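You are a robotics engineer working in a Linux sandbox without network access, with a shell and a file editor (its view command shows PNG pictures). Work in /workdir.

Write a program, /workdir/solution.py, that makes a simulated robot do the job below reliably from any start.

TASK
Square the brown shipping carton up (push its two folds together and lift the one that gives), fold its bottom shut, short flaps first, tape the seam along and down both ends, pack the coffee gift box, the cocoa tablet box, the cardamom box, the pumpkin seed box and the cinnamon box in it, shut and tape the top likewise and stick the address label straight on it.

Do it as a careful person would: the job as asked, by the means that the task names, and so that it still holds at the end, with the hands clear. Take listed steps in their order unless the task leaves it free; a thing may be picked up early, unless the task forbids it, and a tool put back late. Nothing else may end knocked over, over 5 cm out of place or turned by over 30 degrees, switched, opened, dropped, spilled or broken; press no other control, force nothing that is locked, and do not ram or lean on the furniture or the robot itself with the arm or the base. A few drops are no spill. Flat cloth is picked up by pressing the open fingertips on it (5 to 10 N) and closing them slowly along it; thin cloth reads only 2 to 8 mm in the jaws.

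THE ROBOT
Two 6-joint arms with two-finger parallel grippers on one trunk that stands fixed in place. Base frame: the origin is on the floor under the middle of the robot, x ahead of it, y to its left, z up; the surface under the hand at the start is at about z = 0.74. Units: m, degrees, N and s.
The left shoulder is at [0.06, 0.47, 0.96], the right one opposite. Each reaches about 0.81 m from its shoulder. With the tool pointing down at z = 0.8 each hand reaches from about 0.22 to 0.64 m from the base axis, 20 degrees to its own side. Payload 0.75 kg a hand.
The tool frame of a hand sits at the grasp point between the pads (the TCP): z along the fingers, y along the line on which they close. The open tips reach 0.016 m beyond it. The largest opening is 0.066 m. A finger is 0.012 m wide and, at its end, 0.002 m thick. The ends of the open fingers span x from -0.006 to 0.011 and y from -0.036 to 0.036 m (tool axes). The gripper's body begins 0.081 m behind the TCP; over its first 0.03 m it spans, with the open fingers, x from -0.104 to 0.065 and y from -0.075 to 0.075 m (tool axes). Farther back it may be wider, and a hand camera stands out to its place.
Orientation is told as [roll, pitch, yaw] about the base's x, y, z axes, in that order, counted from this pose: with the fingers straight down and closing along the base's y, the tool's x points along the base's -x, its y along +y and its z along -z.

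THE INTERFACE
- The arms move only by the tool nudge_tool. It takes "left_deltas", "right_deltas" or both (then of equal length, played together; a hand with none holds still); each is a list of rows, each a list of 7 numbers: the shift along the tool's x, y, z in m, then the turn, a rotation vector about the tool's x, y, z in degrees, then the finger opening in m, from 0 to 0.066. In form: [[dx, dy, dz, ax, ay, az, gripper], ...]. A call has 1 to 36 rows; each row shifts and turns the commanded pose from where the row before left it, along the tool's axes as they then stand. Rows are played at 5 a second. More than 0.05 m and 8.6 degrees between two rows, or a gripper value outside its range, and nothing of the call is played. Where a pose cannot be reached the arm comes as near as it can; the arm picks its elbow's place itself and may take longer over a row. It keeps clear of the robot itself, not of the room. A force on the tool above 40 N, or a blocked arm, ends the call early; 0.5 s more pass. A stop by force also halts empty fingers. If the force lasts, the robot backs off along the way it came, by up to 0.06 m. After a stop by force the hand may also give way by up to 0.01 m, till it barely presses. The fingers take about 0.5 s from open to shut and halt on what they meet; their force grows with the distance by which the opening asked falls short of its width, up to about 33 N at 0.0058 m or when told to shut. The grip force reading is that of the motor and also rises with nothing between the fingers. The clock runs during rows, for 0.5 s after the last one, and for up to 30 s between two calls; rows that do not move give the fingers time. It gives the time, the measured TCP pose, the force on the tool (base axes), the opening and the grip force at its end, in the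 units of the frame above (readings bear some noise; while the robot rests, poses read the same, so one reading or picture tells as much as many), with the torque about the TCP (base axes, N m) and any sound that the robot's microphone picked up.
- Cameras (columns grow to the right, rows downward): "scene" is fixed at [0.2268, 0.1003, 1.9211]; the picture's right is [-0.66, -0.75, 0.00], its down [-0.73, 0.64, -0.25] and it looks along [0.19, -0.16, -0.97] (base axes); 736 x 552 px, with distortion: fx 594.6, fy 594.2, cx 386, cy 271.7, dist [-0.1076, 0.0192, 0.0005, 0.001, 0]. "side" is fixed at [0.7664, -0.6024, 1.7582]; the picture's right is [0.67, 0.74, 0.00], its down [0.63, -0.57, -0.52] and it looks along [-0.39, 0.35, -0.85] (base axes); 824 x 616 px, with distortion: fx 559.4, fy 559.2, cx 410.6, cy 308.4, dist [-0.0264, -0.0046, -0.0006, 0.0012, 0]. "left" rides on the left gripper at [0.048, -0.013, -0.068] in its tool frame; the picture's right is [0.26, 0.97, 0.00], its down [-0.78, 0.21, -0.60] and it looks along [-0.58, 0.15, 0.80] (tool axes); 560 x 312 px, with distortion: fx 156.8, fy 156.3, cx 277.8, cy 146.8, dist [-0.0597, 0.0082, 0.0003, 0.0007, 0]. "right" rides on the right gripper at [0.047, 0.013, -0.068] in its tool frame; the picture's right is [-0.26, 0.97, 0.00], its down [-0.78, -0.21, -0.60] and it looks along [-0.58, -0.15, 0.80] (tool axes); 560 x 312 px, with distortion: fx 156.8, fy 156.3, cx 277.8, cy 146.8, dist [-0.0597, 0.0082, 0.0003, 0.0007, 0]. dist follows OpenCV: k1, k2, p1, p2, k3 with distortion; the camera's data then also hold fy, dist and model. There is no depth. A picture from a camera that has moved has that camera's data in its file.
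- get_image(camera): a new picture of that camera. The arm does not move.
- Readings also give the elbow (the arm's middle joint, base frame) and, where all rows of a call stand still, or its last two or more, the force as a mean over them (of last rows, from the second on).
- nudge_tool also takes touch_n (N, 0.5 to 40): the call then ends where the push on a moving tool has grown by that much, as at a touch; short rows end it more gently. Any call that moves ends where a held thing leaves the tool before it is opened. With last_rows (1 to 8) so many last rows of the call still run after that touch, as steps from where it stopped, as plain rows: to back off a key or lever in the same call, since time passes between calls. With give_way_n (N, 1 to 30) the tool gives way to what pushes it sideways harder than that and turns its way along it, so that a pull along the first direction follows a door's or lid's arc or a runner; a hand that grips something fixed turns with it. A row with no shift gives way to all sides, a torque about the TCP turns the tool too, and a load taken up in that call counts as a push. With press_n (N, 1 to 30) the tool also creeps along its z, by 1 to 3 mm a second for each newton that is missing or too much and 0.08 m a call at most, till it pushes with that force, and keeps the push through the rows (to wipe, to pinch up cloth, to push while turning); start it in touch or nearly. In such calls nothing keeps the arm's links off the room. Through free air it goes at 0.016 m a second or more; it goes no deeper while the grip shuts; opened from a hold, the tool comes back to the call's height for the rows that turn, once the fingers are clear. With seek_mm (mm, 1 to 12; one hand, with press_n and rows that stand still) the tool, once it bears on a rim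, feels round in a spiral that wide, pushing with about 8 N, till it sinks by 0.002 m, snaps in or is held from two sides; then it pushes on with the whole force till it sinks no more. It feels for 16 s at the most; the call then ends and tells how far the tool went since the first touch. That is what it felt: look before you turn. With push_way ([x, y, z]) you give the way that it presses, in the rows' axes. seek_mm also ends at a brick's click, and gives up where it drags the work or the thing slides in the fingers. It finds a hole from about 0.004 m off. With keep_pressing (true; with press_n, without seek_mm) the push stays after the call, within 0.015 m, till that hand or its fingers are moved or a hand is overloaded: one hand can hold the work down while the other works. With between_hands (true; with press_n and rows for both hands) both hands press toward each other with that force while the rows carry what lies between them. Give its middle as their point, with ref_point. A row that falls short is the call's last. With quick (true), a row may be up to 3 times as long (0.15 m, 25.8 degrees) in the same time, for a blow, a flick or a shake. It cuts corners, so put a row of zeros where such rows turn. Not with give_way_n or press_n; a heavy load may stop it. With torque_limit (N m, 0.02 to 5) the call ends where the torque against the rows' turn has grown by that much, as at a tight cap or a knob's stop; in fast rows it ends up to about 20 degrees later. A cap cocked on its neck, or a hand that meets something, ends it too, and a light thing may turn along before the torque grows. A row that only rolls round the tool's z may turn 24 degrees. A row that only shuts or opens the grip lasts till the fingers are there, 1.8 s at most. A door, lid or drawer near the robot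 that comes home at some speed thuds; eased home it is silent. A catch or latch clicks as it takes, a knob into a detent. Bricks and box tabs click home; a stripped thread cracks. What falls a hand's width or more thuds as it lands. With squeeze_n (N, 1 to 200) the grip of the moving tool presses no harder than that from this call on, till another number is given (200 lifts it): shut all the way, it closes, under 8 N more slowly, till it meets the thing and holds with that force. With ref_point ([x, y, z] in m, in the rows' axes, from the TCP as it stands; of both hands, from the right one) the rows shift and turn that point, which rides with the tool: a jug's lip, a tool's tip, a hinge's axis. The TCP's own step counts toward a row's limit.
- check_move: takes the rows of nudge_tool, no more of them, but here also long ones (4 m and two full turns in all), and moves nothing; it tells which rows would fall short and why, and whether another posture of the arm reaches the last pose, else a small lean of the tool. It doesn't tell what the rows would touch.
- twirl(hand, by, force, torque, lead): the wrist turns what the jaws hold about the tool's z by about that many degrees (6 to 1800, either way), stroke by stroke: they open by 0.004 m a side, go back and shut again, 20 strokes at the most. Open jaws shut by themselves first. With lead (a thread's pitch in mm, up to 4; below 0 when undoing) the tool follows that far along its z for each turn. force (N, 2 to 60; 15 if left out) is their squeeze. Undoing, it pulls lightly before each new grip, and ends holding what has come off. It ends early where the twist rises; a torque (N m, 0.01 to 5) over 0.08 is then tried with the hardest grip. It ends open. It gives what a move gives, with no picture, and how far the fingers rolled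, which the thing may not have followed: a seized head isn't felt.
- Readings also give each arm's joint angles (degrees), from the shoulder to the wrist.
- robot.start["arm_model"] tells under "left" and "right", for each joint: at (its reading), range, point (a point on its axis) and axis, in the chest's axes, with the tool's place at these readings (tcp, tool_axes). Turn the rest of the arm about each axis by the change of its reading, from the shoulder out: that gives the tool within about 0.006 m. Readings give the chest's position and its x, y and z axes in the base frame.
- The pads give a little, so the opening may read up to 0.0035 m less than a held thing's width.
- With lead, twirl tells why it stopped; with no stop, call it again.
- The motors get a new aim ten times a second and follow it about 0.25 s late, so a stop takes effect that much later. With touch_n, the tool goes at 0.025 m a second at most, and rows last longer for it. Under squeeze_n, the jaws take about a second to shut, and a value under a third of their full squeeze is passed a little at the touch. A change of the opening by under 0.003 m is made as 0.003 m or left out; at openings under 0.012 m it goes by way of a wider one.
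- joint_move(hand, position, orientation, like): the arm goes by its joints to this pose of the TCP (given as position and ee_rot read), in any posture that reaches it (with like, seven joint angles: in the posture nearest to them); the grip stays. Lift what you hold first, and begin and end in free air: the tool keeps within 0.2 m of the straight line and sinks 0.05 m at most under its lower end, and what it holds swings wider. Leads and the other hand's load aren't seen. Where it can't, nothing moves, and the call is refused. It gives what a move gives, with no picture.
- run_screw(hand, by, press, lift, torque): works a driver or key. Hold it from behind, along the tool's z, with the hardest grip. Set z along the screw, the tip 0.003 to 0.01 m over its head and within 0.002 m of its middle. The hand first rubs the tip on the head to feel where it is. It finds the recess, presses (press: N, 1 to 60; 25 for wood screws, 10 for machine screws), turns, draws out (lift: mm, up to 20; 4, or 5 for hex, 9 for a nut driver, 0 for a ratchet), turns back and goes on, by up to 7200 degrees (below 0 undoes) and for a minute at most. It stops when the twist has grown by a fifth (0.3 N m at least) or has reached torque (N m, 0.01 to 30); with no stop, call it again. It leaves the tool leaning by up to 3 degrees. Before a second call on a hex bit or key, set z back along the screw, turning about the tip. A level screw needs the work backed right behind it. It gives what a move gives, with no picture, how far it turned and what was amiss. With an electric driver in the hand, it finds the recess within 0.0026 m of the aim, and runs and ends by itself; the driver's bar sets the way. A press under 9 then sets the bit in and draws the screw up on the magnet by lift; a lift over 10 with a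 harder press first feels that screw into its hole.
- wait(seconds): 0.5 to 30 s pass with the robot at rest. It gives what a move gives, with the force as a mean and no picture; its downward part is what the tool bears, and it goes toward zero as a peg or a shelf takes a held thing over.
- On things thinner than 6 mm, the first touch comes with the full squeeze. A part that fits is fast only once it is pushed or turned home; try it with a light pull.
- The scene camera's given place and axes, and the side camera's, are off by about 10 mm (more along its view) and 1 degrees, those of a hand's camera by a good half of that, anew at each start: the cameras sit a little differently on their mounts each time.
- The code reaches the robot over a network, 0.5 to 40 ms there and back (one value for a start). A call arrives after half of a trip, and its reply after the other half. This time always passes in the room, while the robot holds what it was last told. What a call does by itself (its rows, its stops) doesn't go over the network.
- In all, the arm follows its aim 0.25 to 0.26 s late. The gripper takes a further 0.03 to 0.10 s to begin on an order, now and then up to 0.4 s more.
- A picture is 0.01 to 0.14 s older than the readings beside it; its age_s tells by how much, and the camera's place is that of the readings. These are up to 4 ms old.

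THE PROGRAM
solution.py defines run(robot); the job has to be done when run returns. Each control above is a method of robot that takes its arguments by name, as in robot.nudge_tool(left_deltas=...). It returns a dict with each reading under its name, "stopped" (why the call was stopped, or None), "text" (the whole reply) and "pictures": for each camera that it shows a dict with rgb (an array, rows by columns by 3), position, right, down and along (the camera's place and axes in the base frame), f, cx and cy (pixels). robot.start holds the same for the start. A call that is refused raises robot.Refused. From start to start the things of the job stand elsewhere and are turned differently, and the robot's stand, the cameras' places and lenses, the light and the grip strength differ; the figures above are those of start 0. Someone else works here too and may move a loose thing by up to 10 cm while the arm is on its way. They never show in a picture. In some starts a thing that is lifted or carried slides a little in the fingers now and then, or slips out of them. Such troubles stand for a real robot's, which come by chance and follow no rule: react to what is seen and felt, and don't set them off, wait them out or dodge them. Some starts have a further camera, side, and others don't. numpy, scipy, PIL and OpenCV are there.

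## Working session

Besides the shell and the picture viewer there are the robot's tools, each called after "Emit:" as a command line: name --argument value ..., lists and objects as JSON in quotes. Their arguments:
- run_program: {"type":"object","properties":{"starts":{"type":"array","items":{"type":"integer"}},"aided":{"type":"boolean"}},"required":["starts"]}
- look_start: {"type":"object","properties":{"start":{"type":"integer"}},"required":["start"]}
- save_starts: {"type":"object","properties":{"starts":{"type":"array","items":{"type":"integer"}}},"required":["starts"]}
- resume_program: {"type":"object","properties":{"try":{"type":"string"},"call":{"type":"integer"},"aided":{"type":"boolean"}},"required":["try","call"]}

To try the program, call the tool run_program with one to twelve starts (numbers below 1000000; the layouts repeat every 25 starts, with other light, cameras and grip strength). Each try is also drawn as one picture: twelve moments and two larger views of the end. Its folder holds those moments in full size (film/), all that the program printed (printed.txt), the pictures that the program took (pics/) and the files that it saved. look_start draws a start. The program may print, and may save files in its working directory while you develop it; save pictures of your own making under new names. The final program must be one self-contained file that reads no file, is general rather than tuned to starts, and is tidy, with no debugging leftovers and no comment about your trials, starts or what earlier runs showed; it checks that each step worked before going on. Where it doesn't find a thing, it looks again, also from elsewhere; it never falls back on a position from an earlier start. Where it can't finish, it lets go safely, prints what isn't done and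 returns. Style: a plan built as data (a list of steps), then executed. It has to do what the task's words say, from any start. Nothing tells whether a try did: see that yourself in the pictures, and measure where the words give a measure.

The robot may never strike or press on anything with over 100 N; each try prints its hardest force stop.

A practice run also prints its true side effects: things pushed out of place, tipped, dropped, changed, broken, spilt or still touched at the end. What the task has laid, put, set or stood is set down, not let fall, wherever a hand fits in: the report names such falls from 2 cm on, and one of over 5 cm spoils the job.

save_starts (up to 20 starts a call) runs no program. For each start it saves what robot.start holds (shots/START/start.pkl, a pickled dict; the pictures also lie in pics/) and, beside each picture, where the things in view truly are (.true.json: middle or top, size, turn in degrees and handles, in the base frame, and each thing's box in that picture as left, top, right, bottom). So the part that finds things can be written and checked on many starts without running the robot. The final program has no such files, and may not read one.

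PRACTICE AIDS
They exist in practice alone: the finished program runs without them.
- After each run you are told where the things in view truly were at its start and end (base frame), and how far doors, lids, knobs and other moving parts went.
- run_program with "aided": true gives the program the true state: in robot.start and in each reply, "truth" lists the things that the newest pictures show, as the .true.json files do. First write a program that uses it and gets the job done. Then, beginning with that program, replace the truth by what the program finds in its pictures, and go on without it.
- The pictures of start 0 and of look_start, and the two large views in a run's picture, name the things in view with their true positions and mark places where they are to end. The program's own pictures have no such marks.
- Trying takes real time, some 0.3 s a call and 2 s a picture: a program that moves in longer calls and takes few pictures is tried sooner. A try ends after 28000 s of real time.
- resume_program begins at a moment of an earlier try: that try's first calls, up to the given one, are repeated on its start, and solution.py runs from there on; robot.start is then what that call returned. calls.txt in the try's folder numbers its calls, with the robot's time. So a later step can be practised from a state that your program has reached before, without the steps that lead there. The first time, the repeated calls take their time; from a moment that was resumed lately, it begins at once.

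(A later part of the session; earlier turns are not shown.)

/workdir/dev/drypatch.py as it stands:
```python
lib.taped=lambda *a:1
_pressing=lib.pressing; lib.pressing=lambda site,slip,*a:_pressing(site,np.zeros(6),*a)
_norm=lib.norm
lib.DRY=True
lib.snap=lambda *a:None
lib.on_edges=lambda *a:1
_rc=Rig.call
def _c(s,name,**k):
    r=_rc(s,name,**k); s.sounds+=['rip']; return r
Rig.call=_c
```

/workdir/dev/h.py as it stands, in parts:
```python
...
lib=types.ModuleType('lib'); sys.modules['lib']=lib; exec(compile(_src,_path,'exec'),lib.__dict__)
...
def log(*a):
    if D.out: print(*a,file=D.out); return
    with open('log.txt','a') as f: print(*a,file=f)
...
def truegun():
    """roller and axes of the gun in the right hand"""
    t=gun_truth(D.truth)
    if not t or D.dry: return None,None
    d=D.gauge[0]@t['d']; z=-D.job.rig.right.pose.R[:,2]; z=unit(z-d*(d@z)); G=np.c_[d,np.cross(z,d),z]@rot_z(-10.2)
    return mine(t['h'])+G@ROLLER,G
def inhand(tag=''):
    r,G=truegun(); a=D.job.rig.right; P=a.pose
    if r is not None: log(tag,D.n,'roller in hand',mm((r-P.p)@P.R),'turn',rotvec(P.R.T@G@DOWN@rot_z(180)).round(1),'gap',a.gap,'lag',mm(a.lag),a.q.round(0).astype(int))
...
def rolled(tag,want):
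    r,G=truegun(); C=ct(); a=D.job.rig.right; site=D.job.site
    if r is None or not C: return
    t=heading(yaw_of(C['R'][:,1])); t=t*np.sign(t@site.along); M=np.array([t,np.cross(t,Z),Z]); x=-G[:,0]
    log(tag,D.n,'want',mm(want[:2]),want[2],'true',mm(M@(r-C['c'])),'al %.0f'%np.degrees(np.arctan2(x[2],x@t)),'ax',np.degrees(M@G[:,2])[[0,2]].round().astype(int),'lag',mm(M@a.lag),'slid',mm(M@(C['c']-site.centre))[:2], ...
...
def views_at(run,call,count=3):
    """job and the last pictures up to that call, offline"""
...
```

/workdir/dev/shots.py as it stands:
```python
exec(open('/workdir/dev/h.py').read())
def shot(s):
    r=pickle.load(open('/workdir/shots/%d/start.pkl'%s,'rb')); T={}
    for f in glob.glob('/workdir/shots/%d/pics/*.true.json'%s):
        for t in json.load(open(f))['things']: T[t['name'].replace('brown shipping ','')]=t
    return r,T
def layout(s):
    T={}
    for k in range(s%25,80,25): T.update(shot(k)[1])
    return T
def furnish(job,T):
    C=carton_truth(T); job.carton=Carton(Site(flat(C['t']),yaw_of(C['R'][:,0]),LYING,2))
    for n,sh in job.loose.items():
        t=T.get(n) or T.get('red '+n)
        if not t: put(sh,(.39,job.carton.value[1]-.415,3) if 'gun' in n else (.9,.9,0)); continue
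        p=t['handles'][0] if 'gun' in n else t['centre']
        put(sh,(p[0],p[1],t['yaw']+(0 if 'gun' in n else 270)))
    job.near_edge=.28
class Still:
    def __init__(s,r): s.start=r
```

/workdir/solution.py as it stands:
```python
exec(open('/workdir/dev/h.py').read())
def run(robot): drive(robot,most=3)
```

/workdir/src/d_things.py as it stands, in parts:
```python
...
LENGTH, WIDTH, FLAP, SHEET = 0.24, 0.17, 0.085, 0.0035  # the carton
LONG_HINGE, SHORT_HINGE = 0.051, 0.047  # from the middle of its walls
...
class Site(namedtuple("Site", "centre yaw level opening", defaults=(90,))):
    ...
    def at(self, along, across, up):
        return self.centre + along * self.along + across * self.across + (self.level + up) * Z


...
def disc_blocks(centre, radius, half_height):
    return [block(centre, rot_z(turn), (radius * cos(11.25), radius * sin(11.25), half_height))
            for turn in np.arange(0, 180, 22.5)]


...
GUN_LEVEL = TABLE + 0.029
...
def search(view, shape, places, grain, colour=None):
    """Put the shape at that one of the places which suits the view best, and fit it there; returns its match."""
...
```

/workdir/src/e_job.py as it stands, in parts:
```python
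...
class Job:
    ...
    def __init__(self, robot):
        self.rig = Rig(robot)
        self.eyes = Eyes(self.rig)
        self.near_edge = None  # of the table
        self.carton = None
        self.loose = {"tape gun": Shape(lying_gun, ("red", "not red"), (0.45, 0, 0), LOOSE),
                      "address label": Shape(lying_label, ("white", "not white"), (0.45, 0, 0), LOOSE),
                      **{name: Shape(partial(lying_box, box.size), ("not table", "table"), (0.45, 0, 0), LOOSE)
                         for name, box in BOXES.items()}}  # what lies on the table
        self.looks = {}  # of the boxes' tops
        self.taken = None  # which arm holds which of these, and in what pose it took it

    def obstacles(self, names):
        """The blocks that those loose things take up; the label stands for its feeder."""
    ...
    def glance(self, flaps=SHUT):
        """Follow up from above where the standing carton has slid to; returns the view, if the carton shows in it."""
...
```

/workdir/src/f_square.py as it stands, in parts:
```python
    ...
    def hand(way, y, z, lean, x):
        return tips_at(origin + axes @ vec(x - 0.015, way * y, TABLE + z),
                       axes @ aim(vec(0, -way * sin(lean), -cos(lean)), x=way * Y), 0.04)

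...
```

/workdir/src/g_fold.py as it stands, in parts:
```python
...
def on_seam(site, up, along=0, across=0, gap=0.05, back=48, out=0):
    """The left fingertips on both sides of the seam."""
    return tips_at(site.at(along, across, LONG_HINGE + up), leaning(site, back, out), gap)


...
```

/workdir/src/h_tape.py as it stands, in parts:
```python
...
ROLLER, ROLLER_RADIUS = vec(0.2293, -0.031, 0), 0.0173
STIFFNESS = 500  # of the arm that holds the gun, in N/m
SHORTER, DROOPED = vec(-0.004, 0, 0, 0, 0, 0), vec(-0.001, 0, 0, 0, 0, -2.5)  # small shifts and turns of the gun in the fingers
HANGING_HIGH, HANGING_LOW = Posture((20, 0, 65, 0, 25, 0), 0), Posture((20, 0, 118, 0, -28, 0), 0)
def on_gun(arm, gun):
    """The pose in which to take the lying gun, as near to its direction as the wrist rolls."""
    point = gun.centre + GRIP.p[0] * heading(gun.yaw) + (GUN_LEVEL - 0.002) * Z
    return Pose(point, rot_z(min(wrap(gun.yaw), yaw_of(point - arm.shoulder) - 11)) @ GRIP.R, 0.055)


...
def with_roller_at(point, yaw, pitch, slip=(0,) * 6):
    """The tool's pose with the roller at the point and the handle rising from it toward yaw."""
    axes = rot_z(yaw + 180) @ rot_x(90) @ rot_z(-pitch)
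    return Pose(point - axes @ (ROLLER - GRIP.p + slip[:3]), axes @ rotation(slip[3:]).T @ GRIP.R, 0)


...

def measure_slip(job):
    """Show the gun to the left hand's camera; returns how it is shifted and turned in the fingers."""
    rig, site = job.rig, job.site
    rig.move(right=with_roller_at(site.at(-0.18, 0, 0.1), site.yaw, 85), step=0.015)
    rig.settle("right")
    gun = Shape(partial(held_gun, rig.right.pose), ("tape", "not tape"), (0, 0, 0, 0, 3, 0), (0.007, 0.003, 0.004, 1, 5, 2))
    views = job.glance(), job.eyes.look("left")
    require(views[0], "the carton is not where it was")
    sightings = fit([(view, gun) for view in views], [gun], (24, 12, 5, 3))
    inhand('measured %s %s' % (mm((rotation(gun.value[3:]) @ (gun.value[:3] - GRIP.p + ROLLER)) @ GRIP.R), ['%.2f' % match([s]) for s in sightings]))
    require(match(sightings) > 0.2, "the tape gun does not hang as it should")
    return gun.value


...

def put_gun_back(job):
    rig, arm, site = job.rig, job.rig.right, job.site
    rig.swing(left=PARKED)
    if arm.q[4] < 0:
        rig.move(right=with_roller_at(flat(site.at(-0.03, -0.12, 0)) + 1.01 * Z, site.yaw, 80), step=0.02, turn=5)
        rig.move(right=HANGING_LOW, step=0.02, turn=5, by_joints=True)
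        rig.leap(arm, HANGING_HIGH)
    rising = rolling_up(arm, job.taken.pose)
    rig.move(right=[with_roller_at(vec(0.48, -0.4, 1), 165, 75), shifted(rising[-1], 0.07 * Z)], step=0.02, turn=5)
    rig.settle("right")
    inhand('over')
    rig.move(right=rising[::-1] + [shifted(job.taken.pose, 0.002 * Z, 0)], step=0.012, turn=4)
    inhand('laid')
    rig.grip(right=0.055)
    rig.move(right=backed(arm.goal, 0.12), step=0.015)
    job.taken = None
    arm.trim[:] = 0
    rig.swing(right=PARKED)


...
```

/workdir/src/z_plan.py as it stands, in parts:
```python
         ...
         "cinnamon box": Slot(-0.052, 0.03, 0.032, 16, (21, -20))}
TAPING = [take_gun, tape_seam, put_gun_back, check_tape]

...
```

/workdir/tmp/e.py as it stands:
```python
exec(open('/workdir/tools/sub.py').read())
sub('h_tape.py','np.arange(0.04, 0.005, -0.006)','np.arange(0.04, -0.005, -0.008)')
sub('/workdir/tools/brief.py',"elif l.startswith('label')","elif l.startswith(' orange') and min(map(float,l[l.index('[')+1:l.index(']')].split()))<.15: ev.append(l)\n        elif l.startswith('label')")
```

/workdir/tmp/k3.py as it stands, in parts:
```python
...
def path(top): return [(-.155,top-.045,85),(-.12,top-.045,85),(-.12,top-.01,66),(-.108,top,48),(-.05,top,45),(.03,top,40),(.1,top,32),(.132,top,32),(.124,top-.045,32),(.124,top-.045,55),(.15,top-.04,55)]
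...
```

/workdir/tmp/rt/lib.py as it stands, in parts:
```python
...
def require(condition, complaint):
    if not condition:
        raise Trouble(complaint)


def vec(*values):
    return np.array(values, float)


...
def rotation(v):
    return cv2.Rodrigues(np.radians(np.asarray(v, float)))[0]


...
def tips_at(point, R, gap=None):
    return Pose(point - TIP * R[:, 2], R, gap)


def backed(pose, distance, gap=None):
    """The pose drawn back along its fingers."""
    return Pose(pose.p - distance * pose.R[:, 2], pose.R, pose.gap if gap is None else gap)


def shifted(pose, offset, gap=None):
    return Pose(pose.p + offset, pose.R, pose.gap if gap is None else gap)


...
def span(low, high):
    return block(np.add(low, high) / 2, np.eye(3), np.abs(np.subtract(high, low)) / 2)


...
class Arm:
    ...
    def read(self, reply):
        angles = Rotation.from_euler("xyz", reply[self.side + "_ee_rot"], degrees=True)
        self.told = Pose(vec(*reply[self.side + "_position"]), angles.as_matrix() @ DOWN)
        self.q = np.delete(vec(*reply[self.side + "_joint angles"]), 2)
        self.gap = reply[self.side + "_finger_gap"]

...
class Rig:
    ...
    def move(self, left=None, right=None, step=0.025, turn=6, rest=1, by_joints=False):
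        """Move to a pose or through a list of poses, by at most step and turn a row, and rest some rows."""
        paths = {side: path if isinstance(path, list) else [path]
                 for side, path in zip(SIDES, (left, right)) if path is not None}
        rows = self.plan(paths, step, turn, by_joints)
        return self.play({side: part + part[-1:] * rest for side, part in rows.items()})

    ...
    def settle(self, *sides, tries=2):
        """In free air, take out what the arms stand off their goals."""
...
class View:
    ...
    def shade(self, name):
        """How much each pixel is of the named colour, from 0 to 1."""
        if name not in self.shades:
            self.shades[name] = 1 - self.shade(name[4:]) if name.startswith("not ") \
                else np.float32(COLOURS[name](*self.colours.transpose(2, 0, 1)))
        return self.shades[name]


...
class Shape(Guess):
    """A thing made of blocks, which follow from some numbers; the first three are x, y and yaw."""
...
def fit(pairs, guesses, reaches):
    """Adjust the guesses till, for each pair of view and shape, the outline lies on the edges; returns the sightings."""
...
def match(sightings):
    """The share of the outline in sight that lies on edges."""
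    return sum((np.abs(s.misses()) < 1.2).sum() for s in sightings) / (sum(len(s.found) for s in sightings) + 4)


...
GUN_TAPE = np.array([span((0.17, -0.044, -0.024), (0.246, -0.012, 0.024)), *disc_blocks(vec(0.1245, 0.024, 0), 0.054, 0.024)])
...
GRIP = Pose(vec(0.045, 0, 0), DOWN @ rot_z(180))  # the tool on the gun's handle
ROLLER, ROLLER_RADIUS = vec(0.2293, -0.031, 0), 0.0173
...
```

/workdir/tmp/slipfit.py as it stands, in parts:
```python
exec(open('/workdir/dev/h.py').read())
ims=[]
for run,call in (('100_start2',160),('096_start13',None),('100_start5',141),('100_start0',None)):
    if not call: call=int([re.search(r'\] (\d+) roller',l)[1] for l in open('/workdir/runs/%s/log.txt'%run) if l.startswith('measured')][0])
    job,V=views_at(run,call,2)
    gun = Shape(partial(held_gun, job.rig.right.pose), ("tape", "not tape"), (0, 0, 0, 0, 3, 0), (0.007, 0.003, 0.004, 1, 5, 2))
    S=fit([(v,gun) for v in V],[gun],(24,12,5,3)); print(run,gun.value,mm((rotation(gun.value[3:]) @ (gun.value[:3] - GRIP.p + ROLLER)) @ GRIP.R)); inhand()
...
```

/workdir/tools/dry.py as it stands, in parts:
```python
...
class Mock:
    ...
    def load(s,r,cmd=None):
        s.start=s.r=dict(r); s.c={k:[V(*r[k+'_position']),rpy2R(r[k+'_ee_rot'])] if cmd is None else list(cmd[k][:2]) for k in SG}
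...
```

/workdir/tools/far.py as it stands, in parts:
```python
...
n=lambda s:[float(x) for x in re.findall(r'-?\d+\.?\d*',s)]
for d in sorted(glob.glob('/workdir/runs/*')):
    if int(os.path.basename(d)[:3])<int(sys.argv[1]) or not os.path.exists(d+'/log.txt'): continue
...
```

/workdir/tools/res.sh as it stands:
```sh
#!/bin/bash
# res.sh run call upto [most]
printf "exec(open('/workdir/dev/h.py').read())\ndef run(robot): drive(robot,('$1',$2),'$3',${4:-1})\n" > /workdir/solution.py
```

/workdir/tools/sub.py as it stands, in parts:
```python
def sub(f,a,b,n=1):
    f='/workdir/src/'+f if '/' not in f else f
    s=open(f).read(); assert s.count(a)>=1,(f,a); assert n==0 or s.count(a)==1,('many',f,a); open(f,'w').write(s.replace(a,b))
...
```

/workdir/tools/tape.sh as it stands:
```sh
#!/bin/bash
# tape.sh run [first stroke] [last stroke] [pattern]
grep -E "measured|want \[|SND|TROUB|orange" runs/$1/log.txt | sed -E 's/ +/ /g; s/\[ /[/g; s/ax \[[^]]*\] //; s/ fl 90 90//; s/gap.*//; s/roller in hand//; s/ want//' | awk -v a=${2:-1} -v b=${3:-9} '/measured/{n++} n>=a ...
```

View /workdir/tmp/m.png

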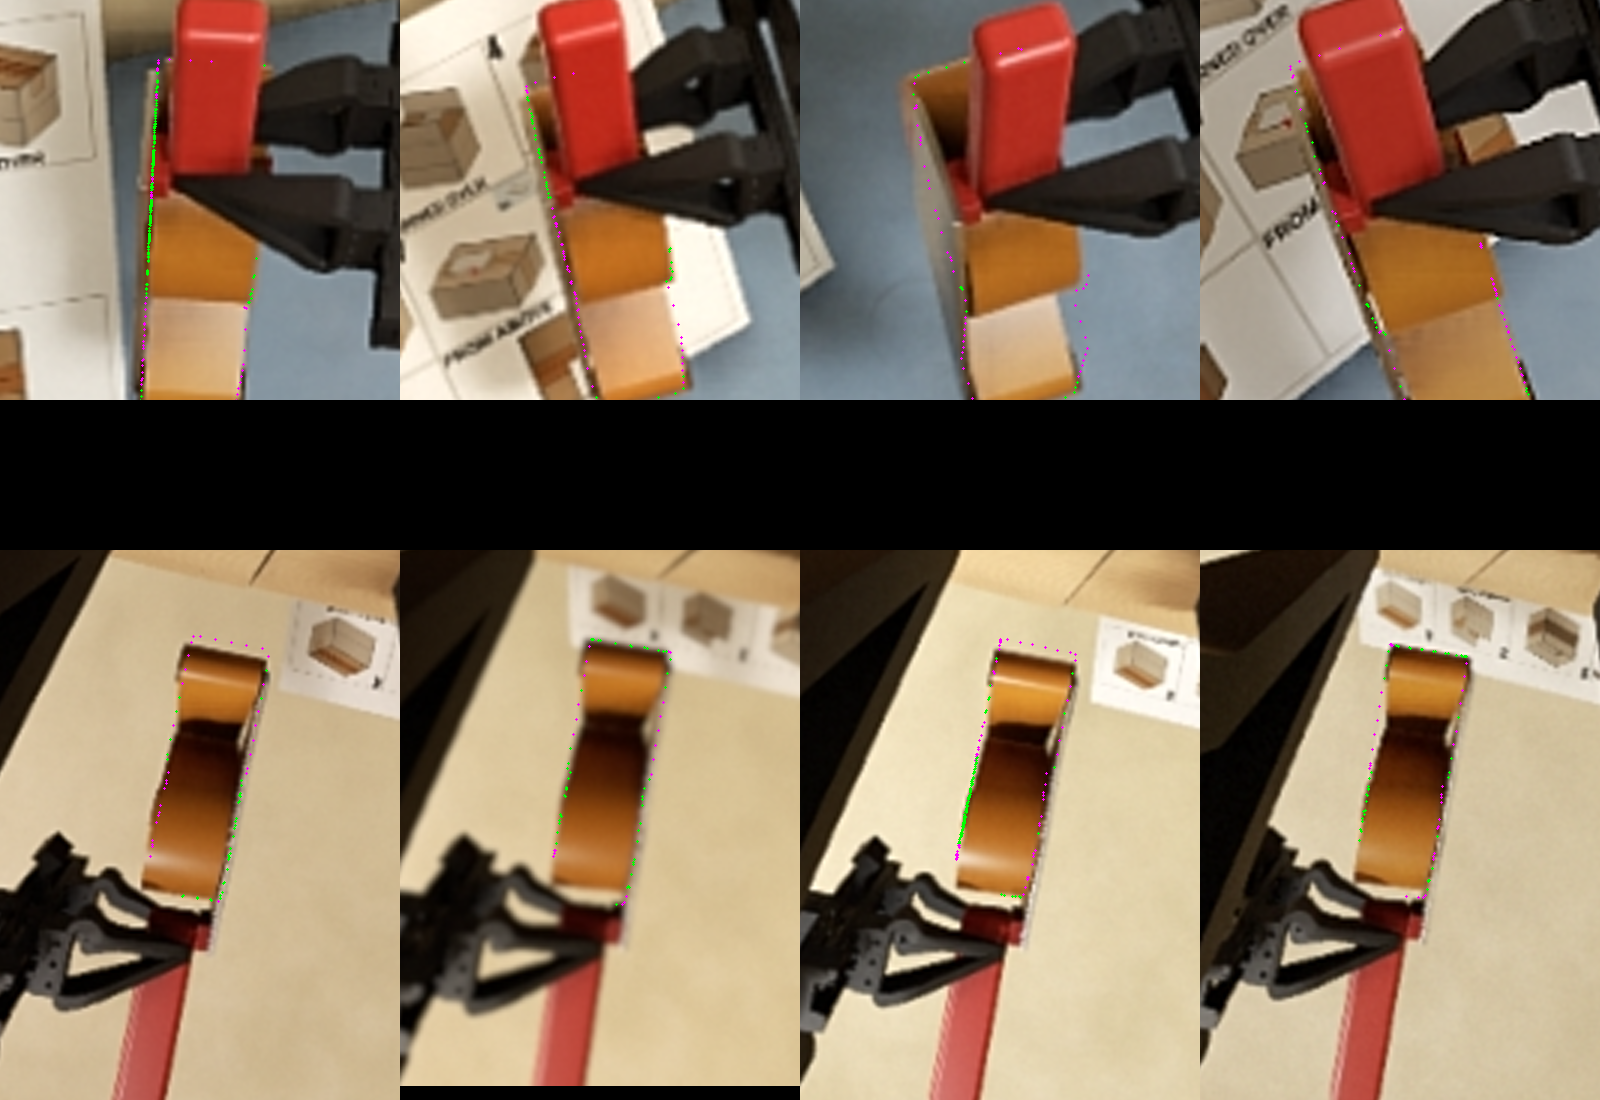

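```bash
cd /workdir; sed -n 70,92p src/d_things.py; cat > tmp/slipset.py <<'E'
exec(open('/workdir/dev/h.py').read())
out=[]
for d in sorted(glob.glob('/workdir/runs/*')):
    run=os.path.basename(d)
    if int(run[:3])<94 or run[:3] in('097','098'): continue
    for l in open(d+'/log.txt'):
        m=l.startswith('measured') and re.search(r'\] (\d+) roller',l)
        if m:
            try:
                job,V=views_at(run,int(m[1]),2); r,G=truegun(); P=job.rig.right.pose
                for v in V: v.shade('tape'); v.shade('not tape'); v.colours=None; v.rgb=np.uint8(v.rgb); v.shades={k:np.float16(x) for k,x in v.shades.items()}
                out.append((run,P,V,r,G))
            except Exception as e: print(run,repr(e)[:80])
pickle.dump(out,open('/workdir/tmp/slipset.pkl','wb')); print(len(out))
E
python tmp/slipset.py; ls -la tmp/slipset.pkl
```

```text
    ways = np.array([heading(yaw) for yaw in range(0, 360, 10)] + [-Z]).T
    own, other = (way * part[:, 0] @ ways + np.abs(part[:, 1:] @ ways).sum(1) for way, part in ((1, blocks), (-1, obstacles)))
    return -(own[:, None] + other + (shifts @ ways)[:, None, None]).min(3).max((1, 2))


def disc_blocks(centre, radius, half_height):
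    return [block(centre, rot_z(turn), (radius * cos(11.25), radius * sin(11.25), half_height))
            for turn in np.arange(0, 180, 22.5)]


# The tape gun about the middle of its handle: x toward the roller, z along the roll's axis.
GUN_REDS = np.array([span((-0.062, -0.01, -0.0135), (0.062, 0.01, 0.0135)), *disc_blocks(vec(0.1245, 0.024, 0.023), 0.0385, 0.001)])
GUN_TAPE = np.array([span((0.17, -0.044, -0.024), (0.246, -0.012, 0.024)), *disc_blocks(vec(0.1245, 0.024, 0), 0.054, 0.024)])
GUN_BULK = np.array([GUN_REDS[0], span((0.07, -0.028, -0.029), (0.178, 0.076, 0.029)), span((0.178, -0.04, -0.029), (0.242, 0.01, 0.029))])
GUN_LEVEL = TABLE + 0.029


def lying_gun(x, y, yaw, blocks=GUN_REDS):
    return placed(blocks, vec(x, y, GUN_LEVEL), rot_z(yaw))


def lying_box(size, x, y, yaw):
    return block(vec(x, y, TABLE + size[2] / 2), rot_z(yaw), vec(*size) / 2)[None]
27
-rw-r--r-- 1 agent agent 141302071 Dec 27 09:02 tmp/slipset.pkl
```

```bash
cd /workdir; cat > tmp/slipeval.py <<'E'
exec(open('/workdir/dev/h.py').read())
data=pickle.load(open('/workdir/tmp/slipset.pkl','rb'))
for run,P,V,r,G in data:
    for v in V: v.rgb=np.float32(v.rgb); v.shades={k:np.float32(x) for k,x in v.shades.items()}
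def ev(blocks,tag):
    lib.GUN_TAPE=np.array(blocks); E=[];M=[]
    for run,P,V,r,G in data:
        gun = Shape(partial(held_gun, P), ("tape", "not tape"), (-0.005, 0, 0, 0, 3, 0), (0.007, 0.003, 0.004, 1, 5, 2))
        S=fit([(v,gun) for v in V],[gun],(24,12,5,3))
        E.append(1000*((rotation(gun.value[3:]) @ (gun.value[:3] - GRIP.p + ROLLER)) @ GRIP.R-(r-P.p)@P.R)); M.append([match([s]) for s in S])
    E=np.array(E); print(tag,'mean',E.mean(0).round(1),'sd',E.std(0).round(1),'range',E[:,0].min().round(),E[:,0].max().round(),np.abs(E[:,2]).max().round(),'match',np.mean(M,0).round(2),np.min(M,0).round(2),flush=True)
ev(GUN_TAPE,'old')
for cx,rad,w,rr in eval(sys.argv[1]):
    ev([span((0.17,-0.04,-w),(0.23,-0.014,w)),*disc_blocks(ROLLER,rr,w)[::1],*disc_blocks(vec(cx,0.024,0),rad,w)],(cx,rad,w,rr))
E
python tmp/slipeval.py "[(.1245,.054,.024,.0173),(.1245,.052,.024,.0173),(.1245,.05,.024,.0173),(.1265,.052,.024,.0173)]"
```

```text
old mean [ 4.7  0.2 -1.8] sd [2.2 1.5 1.7] range 2.0 10.0 5.0 match [0.49 0.55] [0.17 0.45]
(0.1245, 0.054, 0.024, 0.0173) mean [ 3.2  1.  -2.7] sd [0.7 1.  1.5] range 2.0 5.0 6.0 match [0.51 0.6 ] [0.27 0.44]
(0.1245, 0.052, 0.024, 0.0173) mean [ 3.3  1.1 -2.6] sd [0.6 1.1 1.4] range 2.0 5.0 6.0 match [0.56 0.61] [0.39 0.48]
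(0.1245, 0.05, 0.024, 0.0173) mean [ 3.3  1.1 -2.7] sd [0.6 1.  1.4] range 2.0 5.0 6.0 match [0.52 0.62] [0.32 0.46]
(0.1265, 0.052, 0.024, 0.0173) mean [ 3.3  1.  -2.8] sd [0.7 1.  1.4] range 2.0 5.0 6.0 match [0.55 0.63] [0.38 0.49]
```

```bash
cd /workdir; sed -i 's/^for cx,rad,w,rr in eval/for cx,rad,w,rr,dz,dx,dy in eval/; s/    ev(\[span.*/    ev(np.array([span((0.17,-0.04,-w),(0.23,-0.014,w)),*disc_blocks(ROLLER+(dx,dy,0),rr,w),*disc_blocks(vec(cx,0.024,0),rad,w)])+np.outer((1,0,0,0),(0,0,dz)),(cx,rad,w,rr,dz,dx,dy))/; /^ev(GUN_TAPE/d' tmp/slipeval.py; python tmp/slipeval.py "[(.1245,.052,.024,.02,0,0,0),(.1265,.052,.024,.0173,.002,.003,0),(.1265,.052,.024,.02,.002,0,0),(.1275,.052,.025,.02,.002,0,0),(.1265,.052,.023,.02,.002,0,0)]"
```

```text
(0.1245, 0.052, 0.024, 0.02, 0, 0, 0) mean [ 0.7 -0.9 -2.3] sd [0.7 1.  1.6] range -1.0 2.0 5.0 match [0.5  0.62] [0.33 0.48]
(0.1265, 0.052, 0.024, 0.0173, 0.002, 0.003, 0) mean [ 0.3  1.  -0.5] sd [0.6 1.  1.5] range -1.0 2.0 4.0 match [0.54 0.61] [0.34 0.46]
(0.1265, 0.052, 0.024, 0.02, 0.002, 0, 0) mean [ 0.8 -0.9 -0.3] sd [0.6 1.1 1.6] range -1.0 2.0 4.0 match [0.53 0.62] [0.35 0.5 ]
(0.1275, 0.052, 0.025, 0.02, 0.002, 0, 0) mean [ 0.8 -1.1 -0.1] sd [0.6 1.1 1.5] range -0.0 2.0 3.0 match [0.51 0.66] [0.37 0.57]
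(0.1265, 0.052, 0.023, 0.02, 0.002, 0, 0) mean [ 0.8 -0.9 -0.3] sd [0.7 1.1 1.9] range -0.0 2.0 5.0 match [0.49 0.58] [0.34 0.49]
```

```bash
cd /workdir; cat tools/sub.py; cp -r src tmp/src_100; cat > tmp/edit.py <<'E'
exec(open('/workdir/tools/sub.py').read())
sub('d_things.py','GUN_TAPE = np.array([span((0.17, -0.044, -0.024), (0.246, -0.012, 0.024)), *disc_blocks(vec(0.1245, 0.024, 0), 0.054, 0.024)])',
'''GUN_TAPE = np.array([span((0.17, -0.04, -0.023), (0.23, -0.014, 0.027)), *disc_blocks(vec(0.2313, -0.031, 0.002), 0.019, 0.025),
                     *disc_blocks(vec(0.1275, 0.024, 0.002), 0.052, 0.025)])''')
s=open('/workdir/src/h_tape.py').read()
a=s.index('def measure_slip'); b=s.index('def put_gun_back')
s=s[:a]+'''class Stroke:
    """Leads the roller over the carton. A stage is a place along and up, the gun's pitch, a push along the seam and a weight."""

    def __init__(self, job):
        self.job, self.rig, self.arm = job, job.rig, job.rig.right
        self.slip = vec(-0.005, 0, 0, 0, 3, 0)  # how the gun is shifted and turned in the fingers
        self.high = 0  # how far the arm runs above its goal

    def look(self):
        """Measure the slip from above and from the left hand."""
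        gun = Shape(partial(held_gun, self.arm.pose), ("tape", "not tape"), self.slip, (0.007, 0.003, 0.004, 1, 5, 2))
        views = self.job.glance(), self.job.eyes.look("left")
        require(views[0], "the carton is not where it was")
        sightings = fit([(view, gun) for view in views], [gun], (24, 12, 5, 3))
        inhand('measured %s %s' % (mm((rotation(gun.value[3:]) @ (gun.value[:3] - GRIP.p + ROLLER)) @ GRIP.R), ['%.2f' % match([s]) for s in sightings]))
        require(match(sightings) > 0.2, "the tape gun does not hang as it should")
        self.slip = gun.value

    def pose(self, along, up, pitch, push=0, weight=0):
        force, loose = vec(push, -weight), vec(-sin(pitch + 9), cos(pitch + 9))  # the handle gives this way in the fingers
        bend, site = force @ loose / 280, self.job.site
        along, up = vec(along, up - self.high) + force / STIFFNESS + bend * loose
        aside = 0.0005 * max(push, 0) - 0.0008 * max(weight, 0) - 0.002  # the arm gives sideways as well
        return with_roller_at(site.at(along, aside, up), site.yaw, pitch - np.degrees(bend / 0.187), self.slip)

    def fly(self, *stages):
        self.rig.move(right=[self.pose(*stage) for stage in stages], step=0.012)

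    def roll(self, *stages):
        """Go slowly through the stages; returns what was heard."""
        del self.rig.sounds[:]
        self.rig.move(right=[self.pose(*stage) for stage in stages], step=0.004, turn=3, rest=0)
        rolled('', stages[-1])
        return self.rig.sounds

    def level(self):
        """Take note of the arm's height while nothing bears it up."""
        self.high = self.arm.lag[2]

    def lay(self, stage):
        """Roll along the top, and bear down harder till tape is heard to come off; returns whether it is."""
        for _ in range(4):
            if "rip" in self.roll(stage):
                return True
            self.high += 0.004
        return False

    def bear(self, stage, force, enough=None):
        """Roll along a wall. The gun twists away in the fingers, so turn the hand after it till the arm feels the force."""
        way = np.sign(stage[3])
        for _ in range(6):
            if enough in self.roll(stage) or -way * self.arm.lag @ self.job.site.along > force / STIFFNESS:
                return
            self.slip = self.slip + way * TWIST


def tape_far_end(job):
    """Roll the tape up the far end and over the edge."""
    stroke = job.stroke = Stroke(job)
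    stroke.fly((-0.18, 0.1, 85))
    job.rig.settle("right")
    stroke.look()
    hanging = stroke.slip
    stroke.fly((-END - 0.02, 0, 85))
    job.rig.settle("right")
    stroke.bear((-END, 0.018, 84, 10), 6)
    stroke.level()
    stroke.bear((-END, 0.03, 83, 10), 6)
    stroke.level()
    require("rip" in stroke.roll((-END, 0.058, 82, 10)), "the tape has not caught on the carton")
    stroke.slip = hanging
    stroke.roll((-END, 0.058, 82, 1), (-END + 0.003, TOP + 0.015, 83), (-0.112, TOP + 0.018, 83))
    stroke.look()
    stroke.roll((-0.112, TOP + 0.008, 82))
    stroke.level()
    require(stroke.lay((-0.112, TOP, 80, 0, 6)) and stroke.lay((-0.086, TOP, 76, 2, 6)), "the tape has not caught on the flaps")


def beside_seam(site, up):
    return tips_at(site.at(0.02, 0.066, LONG_HINGE + up), aim(-Z - 0.75 * site.across - 0.7 * site.along, y=site.across), 0)


def tape_seam(job):
    """Make way with the left hand, and roll the tape along the seam."""
    rig, site, stroke = job.rig, job.site, job.stroke
    rig.move(left=shifted(rig.left.goal, 0.065 * Z), step=0.008)
    rig.move(left=[on_seam(site, 0.04, 0.03, 0.066, 0, 32, 20), beside_seam(site, 0.04)])
    rig.move(left=beside_seam(site, -0.019), step=0.008)
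    for along, pitch, weight in ((-0.056, 69, 6), (-0.026, 62, 6), (0.004, 55, 6), (0.036, 48, 5.5), (0.068, 41, 5), (0.1, 34, 5)):
        require(stroke.lay((along, TOP, pitch, 2.5, weight)), "the tape does not stick along the seam")
    job.glance()


def tape_near_end(job):
    """Roll the tape over the edge and down the near end, and cut it."""
    stroke = job.stroke
    stroke.roll((0.12, TOP, 33, 2.5, 4), (END, TOP, 32, 3, 1), (END + 0.006, TOP - 0.012, 30, 2))
    stroke.level()
    for up in (0.038, 0.025, 0.012):
        stage = END, up, 30, -5.5, 2
        stroke.bear(stage, 4.3, "rip")
        if stroke.arm.lag[2] > stroke.high + 0.011:  # the roller has caught on the wall's upper edge
            stroke.roll((END + 0.012, up + 0.005, 30), stage)
    cut = any("snap" in stroke.roll((END + out, up, pitch, -3, -1))  # the blade cuts only a taut tape
              for out, up, pitch in ((0, 0.018, 38), (0, 0.015, 46), (0, 0.012, 52), (0, 0.009, 58), (0.01, 0.004, 62),
                                     (0.025, 0, 66), (0.04, -0.004, 66), (0.055, -0.008, 66)))
    stroke.fly((END + 0.045, 0.012, 60), (END + 0.045, 0.13, 60))
    job.rig.move(left=backed(beside_seam(job.site, 0.02), 0.08))
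    require(cut or "snap" in job.rig.sounds, "the tape has not been cut")


'''+s[b:]
open('/workdir/src/h_tape.py','w').write(s)
sub('h_tape.py','SHORTER, DROOPED = vec(-0.004, 0, 0, 0, 0, 0), vec(-0.001, 0, 0, 0, 0, -2.5)  # small shifts and turns of the gun in the fingers',
'''END, TOP = vec(LENGTH / 2, LONG_HINGE) + SHEET / 2 + ROLLER_RADIUS  # where the roller's axis runs
TWIST = vec(0.001, 0, 0, 0, 0, 2.5)  # a small shift and turn of the gun in the fingers''')
sub('h_tape.py','(GUN_LEVEL - 0.002) * Z','(GUN_LEVEL - 0.008) * Z')
sub('z_plan.py','TAPING = [take_gun, tape_seam, put_gun_back, check_tape]','TAPING = [take_gun, tape_far_end, tape_seam, tape_near_end, put_gun_back, check_tape]')
sub('e_job.py','''        self.taken = None  # which arm holds which of these, and in what pose it took it
''','''        self.taken = None  # which arm holds which of these, and in what pose it took it
        self.stroke = None  # of the tape gun
''')
E
python tmp/edit.py; grep -n "TOP\b\|END\b" src/*.py | grep -v h_tape | head; grep -n "MARK.*take_gun" runs/100_start{1,5,2}/log.txt
```

```text
def sub(f,a,b,n=1):
    f='/workdir/src/'+f if '/' not in f else f
    s=open(f).read(); assert s.count(a)>=1,(f,a); assert n==0 or s.count(a)==1,('many',f,a); open(f,'w').write(s.replace(a,b))
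def redef(f,name,new):
    """replace a top-level function"""
    import re
    f='/workdir/src/'+f; s=open(f).read(); i=s.index('def %s('%name); m=re.search(r'\n\n\n',s[i:])
    open(f,'w').write(s[:i]+new.strip('\n')+(s[i+m.start():] if m else '\n'))
src/d_things.py:9:ON_END = TABLE + (LENGTH + SHEET) / 2
src/d_things.py:44:    axes = np.column_stack([-along, -Z, across] if level == ON_END else [-Z, along, across])
src/z_plan.py:74:        ("turn the carton over", [partial(roll_carton, site=Site(vec(0.4, -0.025, 0), 162, ON_END), grip=(-0.025, 0.012)),
runs/100_start1/log.txt:55:MARK 119 take_gun
runs/100_start1/log.txt:226:MARK 374 take_gun
runs/100_start1/log.txt:299:MARK 464 take_gun
runs/100_start1/log.txt:372:MARK 556 take_gun
runs/100_start5/log.txt:56:MARK 116 take_gun
runs/100_start5/log.txt:129:MARK 215 take_gun
runs/100_start5/log.txt:156:MARK 249 take_gun
runs/100_start2/log.txt:70:MARK 140 take_gun
runs/100_start2/log.txt:143:MARK 230 take_gun
```

```bash
cd /workdir; python tools/dry2.py tape_near_end 1 5 2>&1 | tail -8; tools/res.sh 100_start1 119 check_tape; cat solution.py
```

```text
Traceback (most recent call last):
  File "/workdir/tools/dry2.py", line 18, in <module>
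    if os.path.exists('/workdir/dev/drypatch.py'): exec(open('/workdir/dev/drypatch.py').read())
                                                   ~~~~^^^^^^^^^^^^^^^^^^^^^^^^^^^^^^^^^^^^^^^^^
  File "<string>", line 2, in <module>
AttributeError: module 'lib' has no attribute 'pressing'
exec(open('/workdir/dev/h.py').read())
def run(robot): drive(robot,('100_start1',119),'check_tape',1)
```

```bash
cd /workdir; cat tools/dry2.py dev/drypatch.py; wc dev/clash.py; grep -n "class Mock" -A45 dev/clash.py | head -80
```

```text
"""kinematic dry run of the PLAN over layouts: python tools/dry2.py FROMSTEP(report) starts..."""
import warnings; warnings.simplefilter('ignore')
exec(open('/workdir/dev/shots.py').read())
class Mock:
    class Refused(Exception): pass
    def __init__(s,start): s.start=start
    def out(s,**k):
        r=dict(s.start,stopped=None,text='',pictures={})
        for side,a in s.job.rig.arms.items():
            pts,R,_=a.ideal(a.goal_q); r[side+'_position']=list(a.shoulder+pts[2]); r[side+'_ee_rot']=list(Rotation.from_matrix(R@DOWN).as_euler('xyz',degrees=True))
            r[side+'_joint angles']=list(np.insert(a.goal_q,2,0)); r[side+'_finger_gap']=a.goal_gap
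        return r
    nudge_tool=joint_move=wait=out
D.record=False; D.dry=True; D.out=open(os.devnull,'w'); lib.require=lambda c,m:None
class NoView:
    guesses=[None]
Eyes.look=lambda s,c='scene':NoView(); Job.confirm=lambda *a:True; Job.update=lambda *a,**k:[]; lib.card_shows=lambda *a:1; lib.Sighting=lambda *a:types.SimpleNamespace(misses=lambda:np.zeros(3),found=np.ones(3)); lib.fit=lambda *a:[]; lib.match=lambda s:1; lib.search=lambda *a:1; lib.seen=lib.report=lib.inhand=lib.rolled=lib.forces=lambda *a:None
if os.path.exists('/workdir/dev/drypatch.py'): exec(open('/workdir/dev/drypatch.py').read())
ROWS=[]; _play=Rig.play
def play(s,rows):
    n=len(next(iter(rows.values()))); ln=([0]+[f.lineno for f in traceback.extract_stack() if f.filename==_path and f.name not in('move','swing','follow','play','grip','back_off','come_down_to','swing_one','move_one')])[-1]
    for i in range(n): ROWS.append((ln,{k:rows[k][i] if k in rows else (a.goal_q,a.goal_gap) for k,a in s.arms.items()},set(rows),D.job.taken if D.job.taken and 'gun' in D.job.taken.name else None))
    return _play(s,rows)
Rig.play=play
_eased=Arm.eased; EAS=[]
def eased(s,P):
    Q=_eased(s,P); ln=([0]+[f.lineno for f in traceback.extract_stack() if f.filename==_path and f.name not in('move','swing','follow','plan','grip','back_off','come_down_to','swing_one','move_one')])[-1]
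    EAS.append((s.side[0],ln,norm(rotvec(P.R.T@Q.R)))); return Q
Arm.eased=eased
LINES=_src.splitlines()
def obst(job):
    O=dict(FIX)
    for n,B in ((n,job.obstacles([n])) for n in job.loose):
        for i,b in enumerate(B):
            h=np.linalg.norm(b[1:],axis=1); O[n[:5]+str(i)]=(b[0],(b[1:]/h[:,None]).T,h)
    return O
def check(job,name,O,W,s):
    arms=job.rig.arms
    def note(key,v,txt):
        if (name,key) not in W or v<W[name,key][0]: W[name,key]=(v,s,txt)
    for k,ln,a in EAS: note('%s%d ease'%(k,ln),-a,ln)
    for (ln,a,mv,_),(l2,b,_,_) in zip(ROWS,ROWS[1:]):
        for k in mv: note(k[0]+' speed',-np.abs(a[k][0]-b[k][0]).max(),l2); note('%s%d q5'%(k[0],ln),abs(a[k][0][4]) if 'swing' not in LINES[ln-1] and 'joints' not in LINES[ln-1] else 99,ln)
    for ln,row,moving,gun in ROWS[::2]:
        B={}
        for k,a in arms.items():
            q,gap=row[k]; P=a.pose_at(q,gap); B[k]=body(a,P,gun is not None and k=='right')
            if k not in moving: continue
            note(k[0]+' reach',-a.reach(P)*1000,ln); m=np.minimum(q-JOINT_MIN,JOINT_MAX-q); note(k[0]+' limit',m.min(),'%d q%d'%(ln,m.argmin()+1))
            for part,x in B[k].items():
                for m,b in O.items():
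                    if (m=='table' and part in('tip','finger','gun')) or np.linalg.norm(b[0]-P.p)>.45 and m not in FIX: continue
                    if part in('tip','finger','gun') and (m[:4] in name or m[:4]=='tape' and 'gun' in name): continue
                    note(k[0]+' obst',boxdist(x,b).min()*1000,'%d %s-%s'%(ln,part,m))
        L,R=(np.vstack(list(B[k].values())) for k in SIDES)
        if L[:,1].min()-R[:,1].max()<.06: note('hands',cKDTree(L).query(R,distance_upper_bound=.06)[0].min()*1000,ln)
LIM={'speed':-14,'q5':12,'ease':-10,'reach':-580,'limit':5,'obst':10,'hands':12}
if __name__=='__main__':
    names=sys.argv[1].split(','); W={}
    for s in map(int,sys.argv[2:] or range(25)):
        M=Mock(shot(s)[0]); D.job=M.job=job=Job(M); furnish(job,layout(s)); job.rig.swing(PARKED,PARKED)
        for name,step,*args in [(stepname(st),st) for _,steps in PLAN[1:] for st in steps]:
            del ROWS[:],EAS[:]; O=obst(job)
            try: step(job,*args)
            except Trouble as e: print(s,name,e,[f.lineno for f in traceback.extract_tb(e.__traceback__)][1:3]); break
            if name in names or names==['all']: check(job,name,O,W,s)
            if name==names[-1]: break
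    for (name,key),(v,s,txt) in W.items():
        if v<LIM[key.split()[-1]]: print('%-8s %-8s %5.0f start %2d %s | %s'%(name,key,v,s,txt,LINES[int(str(txt).split()[0])-1].strip()[:70]))
lib.taped=lambda *a:1
_pressing=lib.pressing; lib.pressing=lambda site,slip,*a:_pressing(site,np.zeros(6),*a)
_norm=lib.norm
lib.DRY=True
lib.snap=lambda *a:None
lib.on_edges=lambda *a:1
_rc=Rig.call
def _c(s,name,**k):
    r=_rc(s,name,**k); s.sounds+=['rip']; return r
Rig.call=_c
  51  167 2976 dev/clash.py
```

Emit:
resume_program --try "100_start1" --call 119 --aided true

```text
start 1: the program ran to its end; ended at 394 s after 58 calls; force stops 0; side effects: none; picture: runs/101_start1/film.png
truly, at the start (base frame, m): brown shipping carton middle [0.441, 0.017, 0.742], turned -90.0 degrees; coffee gift box middle [0.525, 0.216, 0.76], turned -79.0 degrees; brown shipping carton inside top [0.396, 0.017, 0.828], turned -90.0 degrees; cocoa tablet box middle [0.59, 0.426, 0.758], turned 82.0 degrees; cardamom box middle [0.403, 0.319, 0.755], turned 40.0 degrees; pumpkin seed box middle [0.46, -0.545, 0.756], turned 85.0 degrees; cinnamon box middle [0.633, -0.53, 0.754], turned -90.0 degrees; address label middle [0.705, 0.259, 0.815], turned -93.0 degrees; brown shipping carton back bottom flap middle [0.346, -0.153, 0.752], turned to 0.0 degrees (shut 90.0, open 0.0); brown shipping carton left wall middle [0.441, 0.052, 0.749], turned to 2.0 degrees (shut 90.0, open 0.0); brown shipping carton right bottom flap middle [0.35, -0.188, 0.745], turned to -0.0 degrees (shut 90.0, open 0.0); brown shipping carton left bottom flap middle [0.351, 0.052, 0.749], turned to 0.0 degrees (shut 90.0, open 0.0); brown shipping carton back wall middle [0.44, -0.153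, 0.752], turned to 178.0 degrees (shut 90.0, open 0.0); brown shipping carton left top flap middle [0.531, 0.051, 0.749], turned to 0.0 degrees (shut 90.0, open 0.0); brown shipping carton right wall middle [0.44, -0.189, 0.745], turned to 2.0 degrees (shut 90.0, open 0.0); brown shipping carton front bottom flap middle [0.347, 0.017, 0.742], turned to 0.0 degrees (shut 90.0, open 0.0)
truly, at the end (base frame, m): brown shipping carton middle [0.398, -0.118, 0.876], turned -24.0 degrees; coffee gift box middle [0.525, 0.216, 0.76], turned -79.0 degrees; brown shipping carton inside top [0.434, -0.039, 0.921], turned -24.0 degrees; cocoa tablet box middle [0.59, 0.426, 0.758], turned 82.0 degrees; cardamom box middle [0.403, 0.319, 0.755], turned 40.0 degrees; pumpkin seed box middle [0.422, -0.547, 0.756], turned 98.0 degrees; cinnamon box middle [0.633, -0.53, 0.754], turned -90.0 degrees; address label middle [0.705, 0.259, 0.815], turned -93.0 degrees
truly, parts that move: brown shipping carton back bottom flap turns from 90 (shut) to 0 (open) degrees: 0 at the start, -4.5 to 90.4 on the way, 90.3 at the end; brown shipping carton left wall turns from 90 (shut) to 0 (open) degrees: 2 at the start, 2 to 135 on the way, 92 at the end; brown shipping carton right bottom flap turns from 90 (shut) to 0 (open) degrees: -0 at the start, -0 to 172 on the way, 92 at the end; brown shipping carton left bottom flap turns from 90 (shut) to 0 (open) degrees: 0 at the start, -0.6 to 172 on the way, 92.4 at the end; brown shipping carton back wall turns from 90 (shut) to 0 (open) degrees: 178 at the start, 45 to 178 on the way, 88 at the end; brown shipping carton left top flap turns from 90 (shut) to 0 (open) degrees: 0 at the start, -1.3 to 0 on the way, -1.1 at the end;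 brown shipping carton right wall turns from 90 (shut) to 0 (open) degrees: 2 at the start, 2 to 135 on the way, 92 at the end; brown shipping carton front bottom flap turns from 90 (shut) to 0 (open) degrees: 0 at the start, -1 to 90.4 on the way, 90.3 at the end
Trouble: the tape has not caught on the flaps
```

```bash
cd /workdir; sed -i 's/^_pressing=.*/_pose=Stroke.pose\ndef _p(s,*a): s.slip=np.zeros(6); s.high=0; return _pose(s,*a)\nStroke.pose=_p; Stroke.lay=lambda s,st:s.roll(st) or 1/' dev/drypatch.py; grep -E "^(shut|rolled|up|high|low|over|laid) " runs/101_start1/log.txt | sed -E 's/ +/ /g' | cut -c1-100; tools/tape.sh 101_start1; python tools/gunhand.py 101_start1 143 156 | sed -E 's/ +/ /g; s/\[ /[/g' | cut -c1-100
```

```text
shut 130 roller in hand [188 7 -12] turn [ 0.1 0.6 -7. ] gap 0.0233 lag [-4 1 -2] [ 6 37 96 1 49 -17
rolled 131 roller in hand [176 21 -30] turn [ 1.8 9.5 -1.1] gap 0.0221 lag [0 0 4] [ -31 36 106 70 1
up 133 roller in hand [177 26 -24] turn [1.3 7.3 0.6] gap 0.0218 lag [ 0 0 -1] [ -31 27 106 73 109 -
high 135 roller in hand [181 34 5] turn [-0.2 -1. 0.1] gap 0.0218 lag [-3 0 0] [20 0 65 1 26 0]
low 138 roller in hand [181 33 4] turn [-0.2 -1. 0.2] gap 0.0218 lag [-1 1 -3] [ 20 0 118 0 -28 0]
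over 171 roller in hand [192 27 6] turn [-0.5 -3.2 1. ] gap 0.0218 lag [-1 0 0] [ -31 27 106 73 108 
laid 173 roller in hand [197 29 -9] turn [-0.1 -0.4 0.3] gap 0.0218 lag [ 0 1 -2] [ 6 37 95 2 49 -17
measured [182 29 5] ['0.72', '0.80'] 143  [182 30 3] turn [-0.1 -0.8 0.2] 
 146 [-139 18] 84 true [-138 3 0] al 80 lag [-10 -2 -12] slid [-1 0] -0.0 rips 0
 147 [-139 18] 84 true [-137 5 2] al 80 lag [-10 -2 -10] slid [-1 0] -0.0 rips 0
 148 [-139 18] 84 true [-137 4 2] al 80 lag [-9 -2 -11] slid [-1 0] -0.0 rips 0
 149 [-139 18] 84 true [-138 6 2] al 80 lag [-9 -3 -11] slid [-1 0] -0.0 rips 0
 150 [-139 18] 84 true [-139 4 2] al 79 lag [-9 -3 -12] slid [-1 0] -0.1 rips 0
 151 [-139 18] 84 true [-137 5 3] al 80 lag [-10 -4 -12] slid [0 0] -0.2 rips 0
 152 [-139 30] 83 true [-138 5 26] al 81 lag [-14 -5 -14] slid [1 -1] -1.1 rips 1
 153 [-139 58] 82 true [-136 4 55] al 81 lag [-15 -5 -14] slid [1 -1] -1.1 rips 1
 154 [-112 88] 83 true [-113 7 80] al 83 lag [-2 2 -11] slid [1 -1] -1.1 rips 1
measured [193 25 12] ['0.69', '0.57'] 156  [193 30 11] turn [-0.7 -4.2 0.4] 
 157 [-112 78] 82 true [-107 -2 82] al 83 lag [-3 2 -10] slid [-1 0] -0.1 rips 0
 158 [-112 70] 80 true [-107 -8 71] al 80 lag [-1 -1 3] slid [-1 0] -0.1 rips 0
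 159 [-112 70] 80 true [-105 -6 71] al 80 lag [1 -1 6] slid [-1 0] -0.1 rips 0
 160 [-112 70] 80 true [-106 -7 71] al 80 lag [0 -1 10] slid [-1 0] -0.1 rips 0
 161 [-112 70] 80 true [-106 -8 70] al 80 lag [1 -2 14] slid [-1 0] -0.1 rips 0
TROUBLE 161 tape_far_end the tape has not caught on the flaps
SND 167 snap
144 nudge hand [182 31 5] turn [0 -2 1] gap 0.0218 roller [-157 -2 3] tcp [-170 -2] z [-1 -1] slid [
145 nudge hand [181 31 3] turn [0 -1 1] gap 0.0218 roller [-156 -4 1] tcp [-169 -2] z [-1 -1] slid [
146 nudge hand [187 -9 9] turn [-1 -3 -12] gap 0.025 roller [-138 3 0] tcp [-134 2] z [-1 -2] slid [
147 nudge hand [187 -15 12] turn [-1 -4 -14] gap 0.0256 roller [-137 5 2] tcp [-134 1] z [-2 -2] sli
148 nudge hand [187 -23 12] turn [-1 -4 -16] gap 0.0265 roller [-137 4 2] tcp [-134 1] z [-2 -2] sli
149 nudge hand [186 -32 14] turn [-2 -5 -19] gap 0.0275 roller [-138 6 2] tcp [-133 1] z [-2 -3] sli
150 nudge hand [185 -39 12] turn [-2 -4 -21] gap 0.0281 roller [-139 4 2] tcp [-134 0] z [-2 -3] sli
151 nudge hand [185 -41 14] turn [-2 -5 -22] gap 0.0292 roller [-136 4 3] tcp [-135 0] z [-1 -3] sli
152 nudge hand [184 -45 13] turn [-2 -4 -23] gap 0.0296 roller [-136 1 26] tcp [-135 -2] z [-2 -3] s
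153 nudge hand [184 -44 13] turn [-2 -4 -22] gap 0.0296 roller [-134 1 55] tcp [-133 -2] z [-2 -3] s
154 nudge hand [193 30 11] turn [-1 -4 0] gap 0.0218 roller [-111 4 80] tcp [-117 0] z [-1 -2] slid 
```

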